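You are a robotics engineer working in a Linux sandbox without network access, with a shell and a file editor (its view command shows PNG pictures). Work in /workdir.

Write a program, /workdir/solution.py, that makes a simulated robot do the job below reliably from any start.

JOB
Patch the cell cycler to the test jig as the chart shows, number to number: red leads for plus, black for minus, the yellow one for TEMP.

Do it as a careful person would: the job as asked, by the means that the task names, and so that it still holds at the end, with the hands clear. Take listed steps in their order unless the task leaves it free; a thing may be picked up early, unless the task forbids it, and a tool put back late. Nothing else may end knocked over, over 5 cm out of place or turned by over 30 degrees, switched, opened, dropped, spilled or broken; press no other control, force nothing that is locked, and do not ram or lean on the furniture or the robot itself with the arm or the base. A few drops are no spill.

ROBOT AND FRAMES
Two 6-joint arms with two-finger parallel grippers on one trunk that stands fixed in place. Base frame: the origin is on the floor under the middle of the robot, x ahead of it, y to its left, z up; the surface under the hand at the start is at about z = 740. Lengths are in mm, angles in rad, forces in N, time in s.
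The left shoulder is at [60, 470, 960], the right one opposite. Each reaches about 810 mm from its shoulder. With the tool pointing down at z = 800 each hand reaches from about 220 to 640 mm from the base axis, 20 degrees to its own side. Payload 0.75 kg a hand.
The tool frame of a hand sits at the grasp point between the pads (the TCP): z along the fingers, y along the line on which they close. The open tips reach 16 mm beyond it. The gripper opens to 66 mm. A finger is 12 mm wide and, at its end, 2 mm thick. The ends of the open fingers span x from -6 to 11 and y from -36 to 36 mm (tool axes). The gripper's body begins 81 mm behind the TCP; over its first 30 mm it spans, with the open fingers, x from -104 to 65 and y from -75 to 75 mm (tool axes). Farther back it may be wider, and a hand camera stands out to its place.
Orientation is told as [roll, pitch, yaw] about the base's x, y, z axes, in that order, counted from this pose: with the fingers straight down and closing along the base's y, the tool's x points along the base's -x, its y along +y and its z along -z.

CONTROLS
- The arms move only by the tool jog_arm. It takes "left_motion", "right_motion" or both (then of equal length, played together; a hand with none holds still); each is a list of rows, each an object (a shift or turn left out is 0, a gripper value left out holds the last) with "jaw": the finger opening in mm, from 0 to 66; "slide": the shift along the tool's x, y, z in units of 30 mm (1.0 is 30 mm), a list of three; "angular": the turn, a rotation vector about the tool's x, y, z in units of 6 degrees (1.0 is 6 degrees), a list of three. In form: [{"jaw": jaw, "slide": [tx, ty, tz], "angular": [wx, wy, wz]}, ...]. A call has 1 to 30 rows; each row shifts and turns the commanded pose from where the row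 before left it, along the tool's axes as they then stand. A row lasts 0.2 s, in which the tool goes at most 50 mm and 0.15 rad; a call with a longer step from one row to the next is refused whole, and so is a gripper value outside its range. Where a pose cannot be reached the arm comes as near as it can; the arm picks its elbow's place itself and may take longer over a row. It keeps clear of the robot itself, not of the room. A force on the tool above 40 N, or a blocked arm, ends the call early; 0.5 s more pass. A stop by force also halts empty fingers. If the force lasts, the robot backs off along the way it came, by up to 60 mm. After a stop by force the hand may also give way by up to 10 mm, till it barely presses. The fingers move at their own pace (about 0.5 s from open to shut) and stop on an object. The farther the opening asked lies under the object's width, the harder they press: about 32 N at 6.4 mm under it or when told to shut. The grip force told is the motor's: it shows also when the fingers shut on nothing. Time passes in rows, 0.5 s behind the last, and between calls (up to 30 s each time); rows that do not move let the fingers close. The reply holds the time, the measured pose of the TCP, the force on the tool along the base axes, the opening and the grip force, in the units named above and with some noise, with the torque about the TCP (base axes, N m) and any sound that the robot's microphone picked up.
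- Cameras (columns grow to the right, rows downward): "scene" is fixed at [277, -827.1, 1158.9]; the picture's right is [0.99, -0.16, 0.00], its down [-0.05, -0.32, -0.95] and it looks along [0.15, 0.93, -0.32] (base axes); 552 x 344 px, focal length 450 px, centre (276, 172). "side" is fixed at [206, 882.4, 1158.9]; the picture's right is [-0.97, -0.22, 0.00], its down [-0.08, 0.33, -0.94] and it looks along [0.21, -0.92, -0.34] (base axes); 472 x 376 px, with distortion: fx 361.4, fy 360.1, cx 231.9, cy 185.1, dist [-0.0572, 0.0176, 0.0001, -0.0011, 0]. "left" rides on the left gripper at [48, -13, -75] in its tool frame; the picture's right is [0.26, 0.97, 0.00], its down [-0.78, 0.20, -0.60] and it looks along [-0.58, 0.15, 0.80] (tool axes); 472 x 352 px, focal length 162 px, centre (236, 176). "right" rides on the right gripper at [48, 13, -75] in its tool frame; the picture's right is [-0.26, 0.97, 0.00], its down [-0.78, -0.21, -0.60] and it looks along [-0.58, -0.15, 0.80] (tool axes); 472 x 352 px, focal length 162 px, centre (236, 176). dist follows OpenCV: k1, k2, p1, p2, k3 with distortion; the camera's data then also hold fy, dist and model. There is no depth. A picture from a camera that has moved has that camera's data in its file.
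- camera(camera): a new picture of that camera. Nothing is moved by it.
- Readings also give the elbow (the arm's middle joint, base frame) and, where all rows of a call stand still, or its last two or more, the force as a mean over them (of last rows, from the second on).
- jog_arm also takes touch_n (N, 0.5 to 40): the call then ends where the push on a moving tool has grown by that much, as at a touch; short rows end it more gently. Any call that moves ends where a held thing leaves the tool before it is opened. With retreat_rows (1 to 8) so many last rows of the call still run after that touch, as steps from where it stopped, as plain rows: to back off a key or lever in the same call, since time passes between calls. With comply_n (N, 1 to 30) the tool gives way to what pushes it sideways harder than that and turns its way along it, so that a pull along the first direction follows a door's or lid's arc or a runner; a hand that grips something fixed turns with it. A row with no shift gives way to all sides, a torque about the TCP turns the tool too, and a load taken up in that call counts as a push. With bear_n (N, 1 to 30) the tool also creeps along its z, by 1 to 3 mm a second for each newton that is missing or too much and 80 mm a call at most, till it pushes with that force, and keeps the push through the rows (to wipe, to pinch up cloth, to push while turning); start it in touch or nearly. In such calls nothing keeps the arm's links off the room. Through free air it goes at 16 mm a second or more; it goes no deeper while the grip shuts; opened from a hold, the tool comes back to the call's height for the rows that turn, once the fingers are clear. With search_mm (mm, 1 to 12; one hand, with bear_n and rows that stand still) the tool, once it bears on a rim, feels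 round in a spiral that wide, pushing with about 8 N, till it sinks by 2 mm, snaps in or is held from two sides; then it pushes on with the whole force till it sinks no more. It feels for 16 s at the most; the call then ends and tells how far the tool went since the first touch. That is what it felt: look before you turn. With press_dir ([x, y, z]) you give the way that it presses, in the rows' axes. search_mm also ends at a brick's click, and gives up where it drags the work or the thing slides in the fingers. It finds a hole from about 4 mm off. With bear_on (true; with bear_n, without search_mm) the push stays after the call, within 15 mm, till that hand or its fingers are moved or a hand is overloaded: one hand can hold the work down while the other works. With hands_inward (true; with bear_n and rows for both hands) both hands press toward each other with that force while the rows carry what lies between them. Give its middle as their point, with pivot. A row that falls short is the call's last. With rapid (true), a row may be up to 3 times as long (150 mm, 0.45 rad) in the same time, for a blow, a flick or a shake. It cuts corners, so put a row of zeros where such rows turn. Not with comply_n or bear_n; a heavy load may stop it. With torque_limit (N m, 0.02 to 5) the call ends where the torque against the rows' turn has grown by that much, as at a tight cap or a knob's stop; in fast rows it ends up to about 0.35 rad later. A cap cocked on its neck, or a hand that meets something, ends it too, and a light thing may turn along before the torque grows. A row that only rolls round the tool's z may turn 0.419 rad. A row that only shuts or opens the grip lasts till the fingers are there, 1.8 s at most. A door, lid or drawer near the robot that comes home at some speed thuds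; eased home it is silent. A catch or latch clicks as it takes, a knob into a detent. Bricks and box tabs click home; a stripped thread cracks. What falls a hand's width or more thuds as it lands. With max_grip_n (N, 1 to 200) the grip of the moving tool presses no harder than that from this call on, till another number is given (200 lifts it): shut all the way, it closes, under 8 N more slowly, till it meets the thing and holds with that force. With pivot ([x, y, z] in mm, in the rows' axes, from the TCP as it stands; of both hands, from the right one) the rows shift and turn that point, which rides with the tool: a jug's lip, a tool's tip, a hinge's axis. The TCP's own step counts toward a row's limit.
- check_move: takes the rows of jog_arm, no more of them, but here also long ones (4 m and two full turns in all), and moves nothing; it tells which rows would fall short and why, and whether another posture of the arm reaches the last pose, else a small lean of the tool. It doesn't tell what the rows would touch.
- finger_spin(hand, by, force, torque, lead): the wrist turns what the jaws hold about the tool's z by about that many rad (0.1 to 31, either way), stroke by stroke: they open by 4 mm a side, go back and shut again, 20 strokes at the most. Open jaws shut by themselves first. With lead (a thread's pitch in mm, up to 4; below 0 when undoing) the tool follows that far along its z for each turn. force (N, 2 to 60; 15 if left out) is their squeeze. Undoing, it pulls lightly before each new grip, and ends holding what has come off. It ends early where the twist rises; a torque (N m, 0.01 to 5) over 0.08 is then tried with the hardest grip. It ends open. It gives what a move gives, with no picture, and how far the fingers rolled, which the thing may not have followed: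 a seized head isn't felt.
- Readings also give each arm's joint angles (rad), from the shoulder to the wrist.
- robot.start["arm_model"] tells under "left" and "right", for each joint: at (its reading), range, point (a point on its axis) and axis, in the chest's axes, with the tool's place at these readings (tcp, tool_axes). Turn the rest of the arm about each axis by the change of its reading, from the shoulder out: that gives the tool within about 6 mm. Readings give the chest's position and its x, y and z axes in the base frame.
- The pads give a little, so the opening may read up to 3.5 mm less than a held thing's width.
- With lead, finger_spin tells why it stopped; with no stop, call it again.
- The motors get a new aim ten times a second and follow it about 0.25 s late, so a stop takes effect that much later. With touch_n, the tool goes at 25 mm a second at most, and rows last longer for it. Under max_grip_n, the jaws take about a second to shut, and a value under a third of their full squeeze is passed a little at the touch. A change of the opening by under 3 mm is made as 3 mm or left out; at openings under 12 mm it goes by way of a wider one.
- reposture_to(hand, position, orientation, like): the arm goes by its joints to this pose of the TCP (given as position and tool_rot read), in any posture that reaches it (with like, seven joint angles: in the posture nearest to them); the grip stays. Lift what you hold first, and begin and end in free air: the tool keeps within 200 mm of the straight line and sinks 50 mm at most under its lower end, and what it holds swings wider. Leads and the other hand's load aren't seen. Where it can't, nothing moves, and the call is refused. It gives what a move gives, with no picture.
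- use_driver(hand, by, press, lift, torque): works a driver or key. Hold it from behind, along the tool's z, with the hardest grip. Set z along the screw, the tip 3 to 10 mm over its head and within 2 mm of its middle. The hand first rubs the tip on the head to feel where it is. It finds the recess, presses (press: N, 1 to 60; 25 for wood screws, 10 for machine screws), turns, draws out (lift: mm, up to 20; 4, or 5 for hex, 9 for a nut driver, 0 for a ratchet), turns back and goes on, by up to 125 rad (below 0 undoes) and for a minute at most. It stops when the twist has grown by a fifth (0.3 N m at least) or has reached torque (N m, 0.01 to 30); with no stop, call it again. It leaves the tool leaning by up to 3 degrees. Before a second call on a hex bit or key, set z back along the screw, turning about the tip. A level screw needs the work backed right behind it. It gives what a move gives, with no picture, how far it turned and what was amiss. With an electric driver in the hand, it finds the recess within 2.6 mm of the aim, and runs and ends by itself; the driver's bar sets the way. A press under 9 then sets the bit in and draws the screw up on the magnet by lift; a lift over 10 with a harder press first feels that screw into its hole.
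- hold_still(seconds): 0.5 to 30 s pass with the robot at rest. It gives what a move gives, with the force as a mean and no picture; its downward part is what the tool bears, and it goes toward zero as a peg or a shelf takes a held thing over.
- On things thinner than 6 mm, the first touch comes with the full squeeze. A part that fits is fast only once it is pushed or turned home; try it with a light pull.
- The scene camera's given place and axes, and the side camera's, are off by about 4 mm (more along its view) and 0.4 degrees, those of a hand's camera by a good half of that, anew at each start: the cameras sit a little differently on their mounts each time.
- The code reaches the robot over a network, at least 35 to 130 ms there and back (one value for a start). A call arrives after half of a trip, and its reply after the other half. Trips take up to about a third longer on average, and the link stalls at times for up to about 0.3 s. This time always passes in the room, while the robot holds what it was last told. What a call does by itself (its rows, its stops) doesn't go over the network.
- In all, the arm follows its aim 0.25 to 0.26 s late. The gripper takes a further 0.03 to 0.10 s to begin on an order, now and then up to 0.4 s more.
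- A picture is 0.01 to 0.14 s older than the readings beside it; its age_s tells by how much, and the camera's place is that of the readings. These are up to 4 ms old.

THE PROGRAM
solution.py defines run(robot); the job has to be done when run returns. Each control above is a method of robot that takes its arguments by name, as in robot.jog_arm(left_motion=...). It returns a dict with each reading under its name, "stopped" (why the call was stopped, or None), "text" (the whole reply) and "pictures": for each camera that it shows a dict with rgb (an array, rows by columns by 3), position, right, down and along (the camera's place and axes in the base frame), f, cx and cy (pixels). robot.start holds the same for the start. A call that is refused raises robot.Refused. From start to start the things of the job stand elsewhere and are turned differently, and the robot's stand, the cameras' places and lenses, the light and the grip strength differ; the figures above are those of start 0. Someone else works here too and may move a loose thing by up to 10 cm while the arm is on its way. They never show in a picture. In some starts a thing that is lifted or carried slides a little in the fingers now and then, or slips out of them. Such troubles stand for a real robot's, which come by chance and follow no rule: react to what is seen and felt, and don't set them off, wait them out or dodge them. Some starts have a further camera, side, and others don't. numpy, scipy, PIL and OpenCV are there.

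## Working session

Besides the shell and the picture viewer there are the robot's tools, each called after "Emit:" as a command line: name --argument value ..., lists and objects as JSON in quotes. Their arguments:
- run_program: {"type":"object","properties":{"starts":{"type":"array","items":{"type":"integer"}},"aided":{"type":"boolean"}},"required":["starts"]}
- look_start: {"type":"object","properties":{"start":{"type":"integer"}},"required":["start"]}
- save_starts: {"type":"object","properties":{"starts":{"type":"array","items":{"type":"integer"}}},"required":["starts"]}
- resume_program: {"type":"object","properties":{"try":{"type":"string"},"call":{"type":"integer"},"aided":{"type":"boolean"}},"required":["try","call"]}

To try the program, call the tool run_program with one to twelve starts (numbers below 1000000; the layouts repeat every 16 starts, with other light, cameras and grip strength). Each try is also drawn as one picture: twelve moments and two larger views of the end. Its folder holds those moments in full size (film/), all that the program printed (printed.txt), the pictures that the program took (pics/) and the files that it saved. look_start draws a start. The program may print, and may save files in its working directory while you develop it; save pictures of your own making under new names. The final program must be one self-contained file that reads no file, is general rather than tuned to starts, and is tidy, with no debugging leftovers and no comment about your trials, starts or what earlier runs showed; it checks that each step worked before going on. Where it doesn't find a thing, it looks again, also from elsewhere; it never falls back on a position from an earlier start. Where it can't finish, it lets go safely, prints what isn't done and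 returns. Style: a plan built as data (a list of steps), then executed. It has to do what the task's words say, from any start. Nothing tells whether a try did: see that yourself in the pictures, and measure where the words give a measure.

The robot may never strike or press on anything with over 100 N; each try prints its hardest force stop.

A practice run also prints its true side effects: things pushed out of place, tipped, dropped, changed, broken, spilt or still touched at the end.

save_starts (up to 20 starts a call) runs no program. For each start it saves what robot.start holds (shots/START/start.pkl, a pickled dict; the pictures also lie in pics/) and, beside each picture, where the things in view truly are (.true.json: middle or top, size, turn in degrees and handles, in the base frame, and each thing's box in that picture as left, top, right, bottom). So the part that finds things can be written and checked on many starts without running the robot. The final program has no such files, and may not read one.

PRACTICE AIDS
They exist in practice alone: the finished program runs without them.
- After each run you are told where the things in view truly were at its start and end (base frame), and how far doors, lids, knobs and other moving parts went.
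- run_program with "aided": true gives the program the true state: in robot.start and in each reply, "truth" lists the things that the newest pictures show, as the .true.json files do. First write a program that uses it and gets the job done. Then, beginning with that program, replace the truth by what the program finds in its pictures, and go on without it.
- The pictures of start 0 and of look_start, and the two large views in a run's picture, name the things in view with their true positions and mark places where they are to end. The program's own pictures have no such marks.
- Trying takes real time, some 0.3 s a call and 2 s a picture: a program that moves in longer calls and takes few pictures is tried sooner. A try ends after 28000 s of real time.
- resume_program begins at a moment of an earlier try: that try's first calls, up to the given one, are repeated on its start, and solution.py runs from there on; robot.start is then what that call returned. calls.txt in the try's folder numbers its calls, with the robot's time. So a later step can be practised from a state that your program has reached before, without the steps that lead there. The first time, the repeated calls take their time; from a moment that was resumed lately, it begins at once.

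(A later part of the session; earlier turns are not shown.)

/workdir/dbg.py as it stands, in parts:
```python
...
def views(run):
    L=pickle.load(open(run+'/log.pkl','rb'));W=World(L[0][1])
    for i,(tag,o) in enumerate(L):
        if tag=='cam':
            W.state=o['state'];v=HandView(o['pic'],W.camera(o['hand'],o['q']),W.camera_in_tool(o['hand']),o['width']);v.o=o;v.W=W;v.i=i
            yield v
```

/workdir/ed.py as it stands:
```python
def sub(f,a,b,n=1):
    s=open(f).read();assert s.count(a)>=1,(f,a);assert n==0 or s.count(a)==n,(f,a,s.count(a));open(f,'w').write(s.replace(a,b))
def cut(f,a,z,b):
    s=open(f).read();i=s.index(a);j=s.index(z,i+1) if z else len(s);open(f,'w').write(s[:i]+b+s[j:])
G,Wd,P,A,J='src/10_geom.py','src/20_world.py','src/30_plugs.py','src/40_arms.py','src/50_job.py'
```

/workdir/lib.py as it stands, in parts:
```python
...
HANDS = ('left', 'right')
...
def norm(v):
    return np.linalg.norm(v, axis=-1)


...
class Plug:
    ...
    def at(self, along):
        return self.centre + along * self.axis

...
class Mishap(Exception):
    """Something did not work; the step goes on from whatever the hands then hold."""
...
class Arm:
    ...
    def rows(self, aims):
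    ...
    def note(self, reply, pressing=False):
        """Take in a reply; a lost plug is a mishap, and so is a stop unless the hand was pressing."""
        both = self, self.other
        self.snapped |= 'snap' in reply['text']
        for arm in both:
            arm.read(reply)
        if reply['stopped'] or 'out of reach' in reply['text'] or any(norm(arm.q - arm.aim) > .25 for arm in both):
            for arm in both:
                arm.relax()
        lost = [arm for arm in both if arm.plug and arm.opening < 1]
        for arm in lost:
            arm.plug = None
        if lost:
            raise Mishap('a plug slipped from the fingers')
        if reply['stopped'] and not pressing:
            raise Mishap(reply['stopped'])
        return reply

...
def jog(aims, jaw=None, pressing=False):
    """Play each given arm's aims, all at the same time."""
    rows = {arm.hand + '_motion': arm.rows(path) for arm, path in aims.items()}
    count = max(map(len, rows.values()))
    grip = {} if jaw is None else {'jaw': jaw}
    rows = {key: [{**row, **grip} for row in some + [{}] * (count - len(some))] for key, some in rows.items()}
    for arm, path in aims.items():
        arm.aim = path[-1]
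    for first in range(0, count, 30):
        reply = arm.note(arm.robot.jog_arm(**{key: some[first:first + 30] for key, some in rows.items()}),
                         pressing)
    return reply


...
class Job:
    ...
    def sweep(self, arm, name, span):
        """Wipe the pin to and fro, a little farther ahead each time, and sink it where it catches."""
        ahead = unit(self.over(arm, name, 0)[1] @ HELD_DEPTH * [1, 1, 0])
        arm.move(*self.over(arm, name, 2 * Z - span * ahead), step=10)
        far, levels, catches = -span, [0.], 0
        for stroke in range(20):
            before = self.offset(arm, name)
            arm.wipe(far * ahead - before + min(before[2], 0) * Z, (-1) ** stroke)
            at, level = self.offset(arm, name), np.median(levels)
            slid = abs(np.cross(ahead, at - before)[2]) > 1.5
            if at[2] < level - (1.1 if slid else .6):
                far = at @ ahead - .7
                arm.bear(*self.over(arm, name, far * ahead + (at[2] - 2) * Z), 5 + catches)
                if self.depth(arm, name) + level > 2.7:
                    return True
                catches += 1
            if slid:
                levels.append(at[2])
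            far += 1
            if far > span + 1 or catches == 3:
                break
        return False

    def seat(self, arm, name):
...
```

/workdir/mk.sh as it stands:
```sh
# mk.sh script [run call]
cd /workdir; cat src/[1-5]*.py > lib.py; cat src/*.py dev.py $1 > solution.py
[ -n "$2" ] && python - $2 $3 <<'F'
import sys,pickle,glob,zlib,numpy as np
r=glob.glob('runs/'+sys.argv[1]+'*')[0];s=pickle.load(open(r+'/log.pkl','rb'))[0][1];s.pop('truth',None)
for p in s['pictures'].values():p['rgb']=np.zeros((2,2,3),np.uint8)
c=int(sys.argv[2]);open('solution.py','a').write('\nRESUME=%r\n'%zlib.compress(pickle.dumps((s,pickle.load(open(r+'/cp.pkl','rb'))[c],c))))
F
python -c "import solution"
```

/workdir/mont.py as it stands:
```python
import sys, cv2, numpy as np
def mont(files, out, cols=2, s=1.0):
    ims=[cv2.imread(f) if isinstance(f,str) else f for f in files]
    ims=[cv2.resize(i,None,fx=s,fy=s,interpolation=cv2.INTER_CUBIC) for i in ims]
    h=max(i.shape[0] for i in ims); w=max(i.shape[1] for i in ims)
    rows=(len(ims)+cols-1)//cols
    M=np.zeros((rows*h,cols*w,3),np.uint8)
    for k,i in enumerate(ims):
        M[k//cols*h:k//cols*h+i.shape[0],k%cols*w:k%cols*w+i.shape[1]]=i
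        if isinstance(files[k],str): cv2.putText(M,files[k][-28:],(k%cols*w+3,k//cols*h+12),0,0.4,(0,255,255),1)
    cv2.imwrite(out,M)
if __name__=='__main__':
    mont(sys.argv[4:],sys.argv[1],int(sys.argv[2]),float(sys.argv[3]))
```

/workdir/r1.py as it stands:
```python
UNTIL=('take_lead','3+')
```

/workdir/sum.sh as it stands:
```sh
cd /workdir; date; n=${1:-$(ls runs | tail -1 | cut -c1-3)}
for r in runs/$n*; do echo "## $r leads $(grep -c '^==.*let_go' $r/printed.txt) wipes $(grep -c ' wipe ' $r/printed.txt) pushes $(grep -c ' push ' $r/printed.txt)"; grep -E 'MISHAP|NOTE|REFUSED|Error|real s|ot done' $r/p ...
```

```bash
cd /workdir; cat runs/030_start3/printed.txt | grep -v '^$' | cut -c1-200; grep -E 'wipe|push|MISH|settle|hang|check' runs/030_start5/printed.txt | cut -c1-200
```

```text
== survey survey 0 1
== 1+ take_lead 38 39
  lying 42 [([397, 336, 746], -4, 1.22), ([428, 210, 746], 2, 1.17), ([382, -2, 746], 3, 1.15), ([396, 303, 746], -3, 1.2), ([428, 177, 746], 2, 1.16), ([384, -35, 746], 2, 1.16)]
  lying 44 [([384, -34, 746], 4, 1.23)]
  lying 46 [([384, -35, 746], 4, 1.24)]
  grip left (array([11. ,  0. , 11.9, -0. ,  0.6]), 1.24) 10.5
== 1+ take_other_end 53 54
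  hang 61 [349.3  -0.5 931.2] [0.3 1. ] 1.37 [] 0.3
  follow 65 [352.1   0.4 930.7] [ 2.8  0.9 -0.5] [0.3 0.7] 1.41
  follow 67 [352.2   0.5 931. ] [ 3.1  1.  -0.2] [0.8 1.1] 1.44
  settle 68 [-0.9  0.3 -0.1]
  grip right (array([11.1,  0. ,  2.7, -0. ,  0. ]), 1.44) 10.1
== 1+ regrip 69 70
== 1+ carry 69 70
  check 71 left (array([10.1, -0.1, 10. ,  0.6,  0. ]), 0.84) 10.5 rims 9
  check 72 right (array([11.6, -0. ,  2.2, -0.4, -0. ]), 0.95) 10.1 rims 8
== 1+ plug_in 74 75
  check 75 left (array([10. ,  0. , 10.1,  0.6, -0.1]), 0.88) 10.5 rims 6
  wipe l -4,-3,4 -1,1,-3 -1,-0,-9 1,0,-17 => [ 0.6  0.3 -4.3] F6 OK
  check 83 right (array([11.7, -0.1,  2.8, -0.3, -0. ]), 0.92) 10.1 rims 5
  wipe r -3,2,-0 -1,-2,-0 -0,-0,-11 1,-1,-20 => [ 0.6 -0.6 -3.9] F7 OK
  push r [ 0.6 -0.6 -3.9] [ -1.2  -0.6 -14.5] snap OK
  push l [-1.2  0.3 -7.9] [ -0.6   0.2 -14.6] snap OK
== 1+ let_go 98 99
== 2+ take_lead 101 102
  lying 105 [([397, 337, 746], -3, 1.21), ([395, 303, 746], -4, 1.18), ([427, 210, 746], 2, 1.16), ([428, 177, 746], 2, 1.12)]
  lying 107 [([428, 177, 746], 2, 1.23)]
  lying 109 [([428, 177, 746], 1, 1.23)]
  grip left (array([ 9.9,  0. ,  9.5, -0. ,  0.4]), 1.23) 10.1
== 2+ take_other_end 117 118
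  hang 125 [346.8  13.2 944.4] [0.9 2.4] 1.22 [('r', [346.0, 10.0, 944.0], -43.0, 2)] 0.2
  follow 129 [349.   13.5 943.8] [ 2.3  0.3 -0.6] [1. 2.] 1.39
  follow 131 [348.5  13.5 944.2] [ 2.9  1.  -0.5] [-0.5  1.6] 1.42
  settle 132 [0.1 0.4 0.1]
  grip right (array([10.9,  0. ,  3.8, -0. , -0.3]), 1.42) 10.1
== 2+ regrip 133 134
== 2+ carry 133 134
  check 135 left (array([ 8.9,  0. ,  7.3,  0.3, -0.5]), 0.86) 10.1 rims 9
  check 136 right (array([10.9,  0. ,  3.9, -0.3,  0. ]), 0.88) 10.1 rims 8
== 2+ plug_in 138 139
  check 139 left (array([ 9. , -0. ,  7.2, -0. , -2.4]), 0.83) 10.1 rims 7
  wipe l -2,-2,3 -0,0,-10 -0,-1,-14 => [ 0.  -0.2 -6.5] F4 OK
  check 146 right (array([10.9, -0.1,  4.1, -0.2, -0. ]), 0.86) 10.1 rims 7
  wipe r -4,3,0 -1,-3,1 -2,4,-0 2,-3,3 -1,4,-1 2,-1,-3 2,-0,-5 3,0,-7 => [ 3.5  0.  -0.5] F11 3,1,-3 FAIL
  check 161 right (array([10.8, -0. ,  4.2, -0.4, -0.8]), 0.88) 10.1 rims 7
  wipe r -5,2,5 -1,-2,7 -4,6,4 -1,-1,6 -1,2,5 2,-1,-4 2,0,-13 => [ 1.2 -0.4 -5.5] F3 OK
  push r [ 1.2 -0.4 -5.5] => [-1.1 -0.4 -8.8] F19 [  0.4  -0.1 -14.8] snap OK
  push l [-0.9  0.  -8.2] [ -0.5   0.  -13.9] snap OK
== 2+ let_go 181 182
STOP
real s 365
  hang 62 [353.3   8.2 932.3] [0.  0.2] 1.24 [] 0.2
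  settle 68 [ 0.9 -0.1  1.1]
  check 71 left (array([ 9.4,  0.1,  9.2, -0.2, -0.2]), 0.85) 10.3 rims 9
  check 72 right (array([10.2, -0.2,  4.6, -0.3,  1.5]), 0.88) 10.3 rims 9
  check 75 left (array([ 9.4,  0.1,  8.7,  0.2, -0. ]), 0.89) 10.3 rims 5
  wipe l -3,-3,3 0,1,-7 -0,-0,-6 1,1,-11 => [ 0.8 -0.  -4.4] F7 OK
  check 83 right (array([10. ,  0.2,  3.4,  0.2,  0.6]), 0.86) 10.3 rims 5
  wipe r -3,0,-2 -2,-0,-11 => [-1.4  0.1 -3.9] F7 OK
  push r [-1.4  0.1 -3.9] [ -2.4  -0.1 -13.5] snap OK
  push l [-0.4  0.4 -6.4] [ -0.6  -0.  -13.8] snap OK
  hang 122 [350.6  18.5 944.8] [-0.1  2.5] 1.09 [('r', [344.0, 23.0, 944.0], -44.0, 3)] 0.2
  settle 131 [0.2 1.2 0.8]
  check 134 left (array([ 9.4, -0.2,  7.7, -0.8, -0.2]), 0.83) 10.3 rims 9
  check 135 right (array([ 9.9, -0.2,  5.1, -0.4,  3.7]), 0.82) 10.3 rims 9
  check 138 left (array([ 9.4,  0. ,  7.3, -0.2, -0.5]), 0.87) 10.3 rims 7
  wipe l -3,-3,2 -0,1,-3 -0,-0,-9 => [-0.2 -0.3 -3.1] F7 OK
  check 145 right (array([ 9.7, -0.1,  4.4, -0. ,  0. ]), 0.84) 10.3 rims 7
  wipe r -5,3,1 -1,-2,-4 -2,3,3 -0,1,-2 -0,-0,-21 => [ 0.   0.  -3.9] F6 OK
  push r [ 0.   0.  -3.9] [ -1.4  -0.4 -13.8] snap OK
  push l [-0.5  0.1 -4. ] [ -0.6  -0.1 -13.8] snap OK
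```

```bash
cd /workdir && cat > e1.py <<'E'
from ed import *
sub(A," or any(norm(arm.q - arm.aim) > .25 for arm in both):",":")
sub(A,'''        reply = arm.note(arm.robot.jog_arm(**{key: some[first:first + 30] for key, some in rows.items()}),
                         pressing)
    return reply
''','''        arm.note(arm.robot.jog_arm(**{key: some[first:first + 30] for key, some in rows.items()}), pressing)
    if any(norm(arm.q - arm.aim) > .3 for arm in aims):
        raise Mishap('an arm did not follow its path')
''')
sub(J,'''            if at[2] < level - (1.1 if slid else .6):
                far = at @ ahead - .7
''','''            if slid:
                levels.append(at[2])
            if slid or not stroke:
                stopped = at
            if at[2] < level - (1.1 if slid else .6):
                far = (stopped + at) @ ahead / 2 - .7
''')
sub(J,'''                catches += 1
            if slid:
                levels.append(at[2])
''','''                catches += 1
                far -= 1.5
''')
E
python e1.py; echo "MAXFAIL=7" > r1.py; sh mk.sh r1.py
```

```text
(no output)
```

Emit:
run_program --starts '[3,5,8,9,10,11,12,13,14,15]'

```text
start 3: the program ran to its end; ended at 972 s after 643 calls; force stops 0; side effects: none; picture: runs/031_start3/film.png
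truly, at the start (base frame, mm): red lead middle [284.0, 322.0, 742.0]; red plug middle [398.0, 332.0, 746.0], turned 87.0 degrees; red plug middle [397.0, 299.0, 746.0], turned 87.0 degrees; black lead middle [282.0, 248.0, 742.0]; black plug middle [395.0, 269.0, 746.0], turned 92.0 degrees; black plug middle [396.0, 236.0, 746.0], turned 92.0 degrees; red lead middle [314.0, 188.0, 742.0]; red plug middle [428.0, 206.0, 746.0], turned 91.0 degrees; red plug middle [428.0, 174.0, 746.0], turned 91.0 degrees; black lead middle [308.0, 89.0, 744.0]; black plug middle [416.0, 135.0, 746.0], turned 106.0 degrees; black plug middle [418.0, 103.0, 746.0], turned 100.0 degrees; yellow lead middle [270.0, 39.0, 743.0]; yellow plug middle [379.0, 63.0, 746.0], turned 97.0 degrees; yellow plug middle [387.0, 31.0, 746.0], turned 90.0 degrees; red lead middle [268.0, -27.0, 742.0]
truly, at the end (base frame, mm): red lead middle [606.0, 56.0, 855.0]; red plug middle [578.0, -76.0, 794.0], turned -49.0 degrees; red plug middle [552.0, 185.0, 819.0], turned -90.0 degrees; black lead middle [563.0, 56.0, 855.0]; black plug middle [536.0, -75.0, 794.0], turned -37.0 degrees; black plug middle [510.0, 185.0, 819.0], turned -109.0 degrees; red lead middle [608.0, 103.0, 850.0]; red plug middle [579.0, -30.0, 794.0], turned -48.0 degrees; red plug middle [552.0, 231.0, 819.0], turned -87.0 degrees; black lead middle [562.0, 9.0, 857.0]; black plug middle [535.0, -121.0, 794.0], turned -52.0 degrees; black plug middle [510.0, 139.0, 819.0], turned -95.0 degrees; yellow lead middle [581.0, -37.0, 859.0]; yellow plug middle [553.0, -167.0, 794.0], turned -44.0 degrees; yellow plug middle [530.0, 93.0, 819.0], turned -100.0 degrees; red lead middle [608.0, 151.0, 845.0]

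start 5: the program ran to its end; ended at 994 s after 646 calls; force stops 0; side effects: none; picture: runs/031_start5/film.png
truly, at the start (base frame, mm): red lead middle [303.0, 323.0, 742.0]; red plug middle [417.0, 330.0, 746.0], turned 85.0 degrees; red plug middle [414.0, 297.0, 746.0], turned 85.0 degrees; black lead middle [312.0, 248.0, 742.0]; black plug middle [425.0, 264.0, 746.0], turned 90.0 degrees; black plug middle [425.0, 232.0, 746.0], turned 90.0 degrees; red lead middle [315.0, 179.0, 742.0]; red plug middle [428.0, 196.0, 746.0], turned 91.0 degrees; red plug middle [428.0, 164.0, 746.0], turned 91.0 degrees; black lead middle [314.0, 111.0, 742.0]; black plug middle [426.0, 132.0, 746.0], turned 92.0 degrees; black plug middle [428.0, 99.0, 746.0], turned 92.0 degrees; yellow lead middle [312.0, 50.0, 742.0]; yellow plug middle [425.0, 66.0, 746.0], turned 90.0 degrees; yellow plug middle [425.0, 34.0, 746.0], turned 90.0 degrees; red lead middle [311.0, -9.0, 742.0]
truly, at the end (base frame, mm): red lead middle [611.0, 58.0, 854.0]; red plug middle [589.0, -74.0, 794.0], turned -46.0 degrees; red plug middle [552.0, 185.0, 819.0], turned -105.0 degrees; black lead middle [567.0, 57.0, 861.0]; black plug middle [547.0, -73.0, 794.0], turned -51.0 degrees; black plug middle [510.0, 185.0, 819.0], turned -91.0 degrees; red lead middle [613.0, 106.0, 849.0]; red plug middle [590.0, -28.0, 794.0], turned -43.0 degrees; red plug middle [552.0, 231.0, 819.0], turned -98.0 degrees; black lead middle [568.0, 12.0, 857.0]; black plug middle [546.0, -119.0, 794.0], turned -50.0 degrees; black plug middle [510.0, 139.0, 819.0], turned -98.0 degrees; yellow lead middle [585.0, -34.0, 857.0]; yellow plug middle [565.0, -166.0, 794.0],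 turned -48.0 degrees; yellow plug middle [530.0, 93.0, 819.0], turned -99.0 degrees; red lead middle [614.0, 153.0, 846.0]

start 8: the program ran to its end; ended at 1070 s after 746 calls; force stops 0; side effects: none; picture: runs/031_start8/film.png
truly, at the start (base frame, mm): red lead middle [301.0, 338.0, 742.0]; red plug middle [415.0, 330.0, 746.0], turned 78.0 degrees; red plug middle [409.0, 298.0, 746.0], turned 78.0 degrees; black lead middle [312.0, 248.0, 742.0]; black plug middle [425.0, 264.0, 746.0], turned 90.0 degrees; black plug middle [425.0, 232.0, 746.0], turned 90.0 degrees; red lead middle [276.0, 200.0, 742.0]; red plug middle [391.0, 199.0, 746.0], turned 81.0 degrees; red plug middle [386.0, 167.0, 746.0], turned 81.0 degrees; black lead middle [296.0, 105.0, 742.0]; black plug middle [408.0, 130.0, 746.0], turned 94.0 degrees; black plug middle [411.0, 97.0, 746.0], turned 94.0 degrees; yellow lead middle [297.0, 54.0, 742.0]; yellow plug middle [411.0, 66.0, 746.0], turned 88.0 degrees; yellow plug middle [410.0, 34.0, 746.0], turned 88.0 degrees; red lead middle [272.0, -27.0, 742.0]
truly, at the end (base frame, mm): red lead middle [606.0, 50.0, 854.0]; red plug middle [589.0, -90.0, 794.0], turned -54.0 degrees; red plug middle [552.0, 185.0, 819.0], turned -89.0 degrees; black lead middle [563.0, 50.0, 857.0]; black plug middle [547.0, -89.0, 794.0], turned -51.0 degrees; black plug middle [510.0, 185.0, 819.0], turned -95.0 degrees; red lead middle [608.0, 97.0, 851.0]; red plug middle [590.0, -44.0, 794.0], turned -45.0 degrees; red plug middle [552.0, 231.0, 819.0], turned -86.0 degrees; black lead middle [563.0, 4.0, 857.0]; black plug middle [547.0, -135.0, 794.0], turned -49.0 degrees; black plug middle [510.0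, 139.0, 819.0], turned -99.0 degrees; yellow lead middle [582.0, -43.0, 858.0]; yellow plug middle [566.0, -181.0, 794.0], turned -56.0 degrees; yellow plug middle [530.0, 93.0, 819.0], turned -102.0 degrees; red lead middle [608.0, 145.0, 844.0]

start 9: the program ran to its end; ended at 941 s after 629 calls; force stops 0; side effects: none; picture: runs/031_start9/film.png
truly, at the start (base frame, mm): red lead middle [319.0, 325.0, 742.0]; red plug middle [433.0, 336.0, 746.0], turned 87.0 degrees; red plug middle [432.0, 303.0, 746.0], turned 87.0 degrees; black lead middle [319.0, 238.0, 742.0]; black plug middle [431.0, 260.0, 746.0], turned 93.0 degrees; black plug middle [433.0, 227.0, 746.0], turned 93.0 degrees; red lead middle [281.0, 184.0, 742.0]; red plug middle [394.0, 198.0, 746.0], turned 88.0 degrees; red plug middle [393.0, 165.0, 746.0], turned 88.0 degrees; black lead middle [315.0, 121.0, 742.0]; black plug middle [429.0, 130.0, 746.0], turned 86.0 degrees; black plug middle [427.0, 97.0, 746.0], turned 86.0 degrees; yellow lead middle [299.0, 43.0, 742.0]; yellow plug middle [413.0, 62.0, 746.0], turned 91.0 degrees; yellow plug middle [413.0, 29.0, 746.0], turned 91.0 degrees; red lead middle [306.0, -19.0, 742.0]
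truly, at the end (base frame, mm): red lead middle [589.0, 47.0, 854.0]; red plug middle [548.0, -85.0, 794.0], turned -63.0 degrees; red plug middle [552.0, 185.0, 819.0], turned -90.0 degrees; black lead middle [545.0, 46.0, 855.0]; black plug middle [506.0, -87.0, 794.0], turned -46.0 degrees; black plug middle [510.0, 185.0, 819.0], turned -92.0 degrees; red lead middle [589.0, 95.0, 849.0]; red plug middle [545.0, -39.0, 794.0], turned -47.0 degrees; red plug middle [552.0, 231.0, 819.0], turned -85.0 degrees; black lead middle [546.0, 0.0, 857.0]; black plug middle [508.0, -133.0, 794.0], turned -47.0 degrees; black plug middle [510.0, 139.0, 819.0], turned -100.0 degrees; yellow lead middle [567.0, -45.0, 860.0]; yellow plug middle [530.0, -178.0, 794.0], turned -51.0 degrees; yellow plug middle [530.0, 93.0, 819.0], turned -103.0 degrees; red lead middle [587.0, 142.0, 841.0]

start 10: the program ran to its end; ended at 986 s after 650 calls; force stops 0; side effects: none; picture: runs/031_start10/film.png
truly, at the start (base frame, mm): red lead middle [323.0, 326.0, 742.0]; red plug middle [438.0, 331.0, 746.0], turned 84.0 degrees; red plug middle [435.0, 298.0, 746.0], turned 84.0 degrees; black lead middle [304.0, 255.0, 742.0]; black plug middle [418.0, 266.0, 746.0], turned 87.0 degrees; black plug middle [416.0, 233.0, 746.0], turned 87.0 degrees; red lead middle [298.0, 193.0, 742.0]; red plug middle [413.0, 196.0, 746.0], turned 83.0 degrees; red plug middle [409.0, 163.0, 746.0], turned 83.0 degrees; black lead middle [312.0, 116.0, 742.0]; black plug middle [425.0, 132.0, 746.0], turned 90.0 degrees; black plug middle [425.0, 100.0, 746.0], turned 90.0 degrees; yellow lead middle [303.0, 49.0, 742.0]; yellow plug middle [416.0, 67.0, 746.0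], turned 91.0 degrees; yellow plug middle [417.0, 34.0, 746.0], turned 91.0 degrees; red lead middle [312.0, -16.0, 742.0]
truly, at the end (base frame, mm): red lead middle [591.0, 49.0, 852.0]; red plug middle [552.0, -85.0, 794.0], turned -48.0 degrees; red plug middle [552.0, 185.0, 819.0], turned -88.0 degrees; black lead middle [548.0, 48.0, 855.0]; black plug middle [510.0, -85.0, 794.0], turned -47.0 degrees; black plug middle [510.0, 185.0, 819.0], turned -93.0 degrees; red lead middle [591.0, 96.0, 843.0]; red plug middle [552.0, -39.0, 794.0], turned -29.0 degrees; red plug middle [552.0, 231.0, 819.0], turned -102.0 degrees; black lead middle [547.0, 1.0, 856.0]; black plug middle [510.0, -131.0, 794.0], turned -50.0 degrees; black plug middle [510.0, 139.0, 819.0], turned -97.0 degrees; yellow lead middle [568.0, -45.0, 858.0]; yellow plug middle [530.0, -177.0, 794.0], turned -45.0 degrees; yellow plug middle [530.0, 93.0, 819.0], turned -115.0 degrees; red lead middle [591.0, 144.0, 838.0]

start 11: the program ran to its end; ended at 1032 s after 718 calls; force stops 0; side effects: none; picture: runs/031_start11/film.png
truly, at the start (base frame, mm): red lead middle [312.0, 314.0, 742.0]; red plug middle [425.0, 330.0, 746.0], turned 90.0 degrees; red plug middle [425.0, 298.0, 746.0], turned 90.0 degrees; black lead middle [312.0, 256.0, 742.0]; black plug middle [426.0, 267.0, 746.0], turned 87.0 degrees; black plug middle [424.0, 234.0, 746.0], turned 87.0 degrees; red lead middle [305.0, 182.0, 742.0]; red plug middle [419.0, 195.0, 746.0], turned 88.0 degrees; red plug middle [418.0, 162.0, 746.0], turned 88.0 degrees; black lead middle [312.0, 116.0, 742.0]; black plug middle [425.0, 132.0, 746.0], turned 90.0 degrees; black plug middle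 [425.0, 100.0, 746.0], turned 90.0 degrees; yellow lead middle [323.0, 47.0, 742.0]; yellow plug middle [436.0, 61.0, 746.0], turned 89.0 degrees; yellow plug middle [436.0, 28.0, 746.0], turned 89.0 degrees; red lead middle [312.0, -16.0, 742.0]
truly, at the end (base frame, mm): red lead middle [609.0, 55.0, 855.0]; red plug middle [587.0, -78.0, 794.0], turned -51.0 degrees; red plug middle [552.0, 185.0, 819.0], turned -90.0 degrees; black lead middle [565.0, 55.0, 862.0]; black plug middle [545.0, -76.0, 794.0], turned -48.0 degrees; black plug middle [510.0, 185.0, 819.0], turned -96.0 degrees; red lead middle [613.0, 104.0, 850.0]; red plug middle [590.0, -33.0, 794.0], turned -43.0 degrees; red plug middle [552.0, 231.0, 819.0], turned -87.0 degrees; black lead middle [566.0, 11.0, 855.0]; black plug middle [542.0, -122.0, 794.0], turned -50.0 degrees; black plug middle [510.0, 139.0, 819.0], turned -96.0 degrees; yellow lead middle [581.0, -36.0, 856.0]; yellow plug middle [559.0, -169.0, 794.0], turned -53.0 degrees; yellow plug middle [530.0, 93.0, 819.0], turned -95.0 degrees; red lead middle [613.0, 151.0, 846.0]

start 12: the program ran to its end; ended at 1022 s after 703 calls; force stops 0; side effects: none; picture: runs/031_start12/film.png
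truly, at the start (base frame, mm): red lead middle [304.0, 309.0, 742.0]; red plug middle [418.0, 326.0, 746.0], turned 90.0 degrees; red plug middle [418.0, 293.0, 746.0], turned 90.0 degrees; black lead middle [308.0, 254.0, 742.0]; black plug middle [422.0, 263.0, 746.0], turned 87.0 degrees; black plug middle [420.0, 230.0, 746.0], turned 87.0 degrees; red lead middle [318.0, 178.0, 742.0]; red plug middle [431.0, 197.0, 746.0], turned 91.0 degrees; red plug middle [432.0, 164.0, 746.0], turned 91.0 degrees; black lead middle [314.0, 113.0, 742.0]; black plug middle [428.0, 131.0, 746.0], turned 91.0 degrees; black plug middle [428.0, 98.0, 746.0], turned 91.0 degrees; yellow lead middle [301.0, 59.0, 742.0]; yellow plug middle [415.0, 66.0, 746.0], turned 85.0 degrees; yellow plug middle [412.0, 33.0, 746.0], turned 85.0 degrees; red lead middle [295.0, -34.0, 742.0]
truly, at the end (base frame, mm): red lead middle [588.0, 48.0, 852.0]; red plug middle [545.0, -84.0, 794.0], turned -46.0 degrees; red plug middle [552.0, 185.0, 819.0], turned -92.0 degrees; black lead middle [544.0, 47.0, 854.0]; black plug middle [503.0, -85.0, 794.0], turned -47.0 degrees; black plug middle [510.0, 185.0, 819.0], turned -95.0 degrees; red lead middle [587.0, 142.0, 840.0]; red plug middle [541.0, 8.0, 794.0], turned -41.0 degrees; red plug middle [552.0, 277.0, 819.0], turned -86.0 degrees; black lead middle [545.0, 1.0, 855.0]; black plug middle [505.0, -131.0, 794.0], turned -49.0 degrees; black plug middle [510.0, 139.0, 819.0], turned -95.0 degrees; yellow lead middle [566.0, -45.0, 859.0]; yellow plug middle [526.0, -176.0, 794.0], turned -51.0 degrees; yellow plug middle [530.0, 93.0, 819.0], turned -100.0 degrees; red lead middle [587.0, 96.0, 843.0]

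start 13: the program ran to its end; ended at 931 s after 608 calls; force stops 0; side effects: none; picture: runs/031_start13/film.png
truly, at the start (base frame, mm): red lead middle [280.0, 319.0, 742.0]; red plug middle [394.0, 333.0, 746.0], turned 89.0 degrees; red plug middle [393.0, 300.0, 746.0], turned 89.0 degrees; black lead middle [313.0, 246.0, 742.0]; black plug middle [426.0, 261.0, 746.0], turned 89.0 degrees; black plug middle [426.0, 228.0, 746.0], turned 89.0 degrees; red lead middle [280.0, 167.0, 742.0]; red plug middle [391.0, 196.0, 746.0], turned 97.0 degrees; red plug middle [394.0, 163.0, 746.0], turned 97.0 degrees; black lead middle [301.0, 117.0, 742.0]; black plug middle [416.0, 128.0, 746.0], turned 87.0 degrees; black plug middle [414.0, 95.0, 746.0], turned 87.0 degrees; yellow lead middle [291.0, 56.0, 742.0]; yellow plug middle [405.0, 63.0, 746.0], turned 85.0 degrees; yellow plug middle [403.0, 30.0, 746.0], turned 85.0 degrees; red lead middle [279.0, -24.0, 742.0]
truly, at the end (base frame, mm): red lead middle [604.0, 53.0, 853.0]; red plug middle [576.0, -81.0, 794.0], turned -52.0 degrees; red plug middle [552.0, 185.0, 819.0], turned -88.0 degrees; black lead middle [559.0, 51.0, 856.0]; black plug middle [534.0, -84.0, 794.0], turned -47.0 degrees; black plug middle [510.0, 185.0, 819.0], turned -94.0 degrees; red lead middle [604.0, 100.0, 849.0]; red plug middle [573.0, -35.0, 794.0], turned -44.0 degrees; red plug middle [552.0, 231.0, 819.0], turned -86.0 degrees; black lead middle [561.0, 6.0, 856.0]; black plug middle [537.0, -129.0, 794.0], turned -46.0 degrees; black plug middle [510.0, 139.0, 819.0], turned -98.0 degrees; yellow lead middle [582.0, -39.0, 859.0]; yellow plug middle [560.0, -174.0, 794.0],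 turned -49.0 degrees; yellow plug middle [530.0, 93.0, 819.0], turned -98.0 degrees; red lead middle [601.0, 148.0, 839.0]

start 14: the program ran to its end; ended at 1050 s after 682 calls; force stops 0; side effects: none; picture: runs/031_start14/film.png
truly, at the start (base frame, mm): red lead middle [296.0, 323.0, 742.0]; red plug middle [410.0, 334.0, 746.0], turned 88.0 degrees; red plug middle [408.0, 301.0, 746.0], turned 88.0 degrees; black lead middle [294.0, 262.0, 742.0]; black plug middle [408.0, 270.0, 746.0], turned 86.0 degrees; black plug middle [406.0, 237.0, 746.0], turned 86.0 degrees; red lead middle [323.0, 183.0, 742.0]; red plug middle [437.0, 197.0, 746.0], turned 89.0 degrees; red plug middle [436.0, 164.0, 746.0], turned 89.0 degrees; black lead middle [286.0, 126.0, 742.0]; black plug middle [400.0, 132.0, 746.0], turned 85.0 degrees; black plug middle [397.0, 99.0, 746.0], turned 85.0 degrees; yellow lead middle [279.0, 41.0, 742.0]; yellow plug middle [390.0, 68.0, 746.0], turned 95.0 degrees; yellow plug middle [394.0, 35.0, 746.0], turned 95.0 degrees; red lead middle [302.0, -12.0, 742.0]
truly, at the end (base frame, mm): red lead middle [593.0, 46.0, 855.0]; red plug middle [563.0, -93.0, 794.0], turned -52.0 degrees; red plug middle [552.0, 185.0, 819.0], turned -91.0 degrees; black lead middle [534.0, 0.0, 840.0]; black plug middle [523.0, -141.0, 794.0], turned -52.0 degrees; black plug middle [510.0, 139.0, 819.0], turned -174.0 degrees; red lead middle [594.0, 92.0, 851.0]; red plug middle [561.0, -47.0, 794.0], turned -49.0 degrees; red plug middle [552.0, 231.0, 819.0], turned -86.0 degrees; black lead middle [550.0, 45.0, 854.0]; black plug middle [521.0, -95.0, 794.0], turned -47.0 degrees; black plug middle [510.0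, 185.0, 819.0], turned -91.0 degrees; yellow lead middle [571.0, -47.0, 859.0]; yellow plug middle [545.0, -186.0, 794.0], turned -51.0 degrees; yellow plug middle [530.0, 93.0, 819.0], turned -100.0 degrees; red lead middle [593.0, 141.0, 840.0]

start 15: the program ran to its end; ended at 1122 s after 748 calls; force stops 0; side effects: none; picture: runs/031_start15/film.png
truly, at the start (base frame, mm): red lead middle [312.0, 329.0, 742.0]; red plug middle [427.0, 330.0, 746.0], turned 82.0 degrees; red plug middle [423.0, 297.0, 746.0], turned 82.0 degrees; black lead middle [285.0, 247.0, 742.0]; black plug middle [399.0, 259.0, 746.0], turned 88.0 degrees; black plug middle [397.0, 226.0, 746.0], turned 88.0 degrees; red lead middle [312.0, 182.0, 742.0]; red plug middle [425.0, 198.0, 746.0], turned 90.0 degrees; red plug middle [425.0, 166.0, 746.0], turned 90.0 degrees; black lead middle [313.0, 115.0, 742.0]; black plug middle [426.0, 133.0, 746.0], turned 91.0 degrees; black plug middle [427.0, 100.0, 746.0], turned 91.0 degrees; yellow lead middle [278.0, 46.0, 742.0]; yellow plug middle [391.0, 62.0, 746.0], turned 90.0 degrees; yellow plug middle [391.0, 29.0, 746.0], turned 90.0 degrees; red lead middle [313.0, -2.0, 743.0]
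truly, at the end (base frame, mm): red lead middle [595.0, 46.0, 854.0]; red plug middle [569.0, -95.0, 794.0], turned -55.0 degrees; red plug middle [552.0, 185.0, 819.0], turned -89.0 degrees; black lead middle [552.0, 45.0, 855.0]; black plug middle [527.0, -95.0, 794.0], turned -50.0 degrees; black plug middle [510.0, 185.0, 819.0], turned -93.0 degrees; red lead middle [597.0, 93.0, 850.0]; red plug middle [568.0, -49.0, 794.0], turned -48.0 degrees; red plug middle [552.0, 231.0, 819.0], turned -87.0 degrees; black lead middle [552.0, -1.0, 856.0]; black plug middle [528.0, -141.0, 794.0], turned -49.0 degrees; black plug middle [510.0, 139.0, 819.0], turned -94.0 degrees; yellow lead middle [573.0, -47.0, 858.0]; yellow plug middle [549.0, -187.0, 794.0], turned -51.0 degrees; yellow plug middle [530.0, 93.0, 819.0], turned -100.0 degrees; red lead middle [595.0, 141.0, 841.0]
```

```bash
cd /workdir && sh sum.sh 031
```

```text
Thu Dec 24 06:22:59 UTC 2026
## runs/031_start10 leads 9 wipes 19 pushes 18
real s 1675
## runs/031_start11 leads 9 wipes 24 pushes 20
real s 1888
## runs/031_start12 leads 9 wipes 21 pushes 18
MISHAP 1- 635 636 1-: the pin did not find the hole in the cycler
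real s 1841
## runs/031_start13 leads 9 wipes 18 pushes 18
real s 1526
## runs/031_start14 leads 9 wipes 21 pushes 18
MISHAP 4- 413 414 4-: the pin did not find the hole in the cycler
real s 1768
## runs/031_start15 leads 9 wipes 22 pushes 22
MISHAP TEMP 287 288 TEMP: a plug has shifted in the fingers
MISHAP 1- 657 658 1-: a plug does not go home
  NOTE 664 jog_arm None ['heard: pop']
real s 2007
## runs/031_start3 leads 9 wipes 21 pushes 18
real s 1785
## runs/031_start5 leads 9 wipes 19 pushes 18
real s 1681
## runs/031_start8 leads 9 wipes 22 pushes 18
MISHAP 1- 661 662 1-: the pin did not find the hole in the jig
real s 1947
## runs/031_start9 leads 9 wipes 18 pushes 18
real s 1588
```

```bash
cd /workdir && cp -r src old/src_031 && grep -h -E 'All nine|Not done' runs/031*/printed.txt | sort | uniq -c; cat > fin.py <<'E'
from dbg import *
# fin.py run: the inspection pictures of each start, upright
ims=[]
for run in sorted(glob.glob('runs/'+sys.argv[1]+'*')):
    L=pickle.load(open(run+'/log.pkl','rb'));P=[o for t,o in L if t=='cam' and o['where'] in('inspect','standing')]
    for hand in HANDS:
        o=[o for o in P if o['hand']==hand][0];im=np.asarray(o['pic']['rgb'])[::-1,::-1,::-1][130:,:].copy();cv2.putText(im,run.split('start')[1],(3,215),0,.6,(0,255,255),2);ims.append(im)
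mont(ims,'v/m.png',4,1)
E
python fin.py 031
```

```text
     10 All nine leads are plugged in.
```

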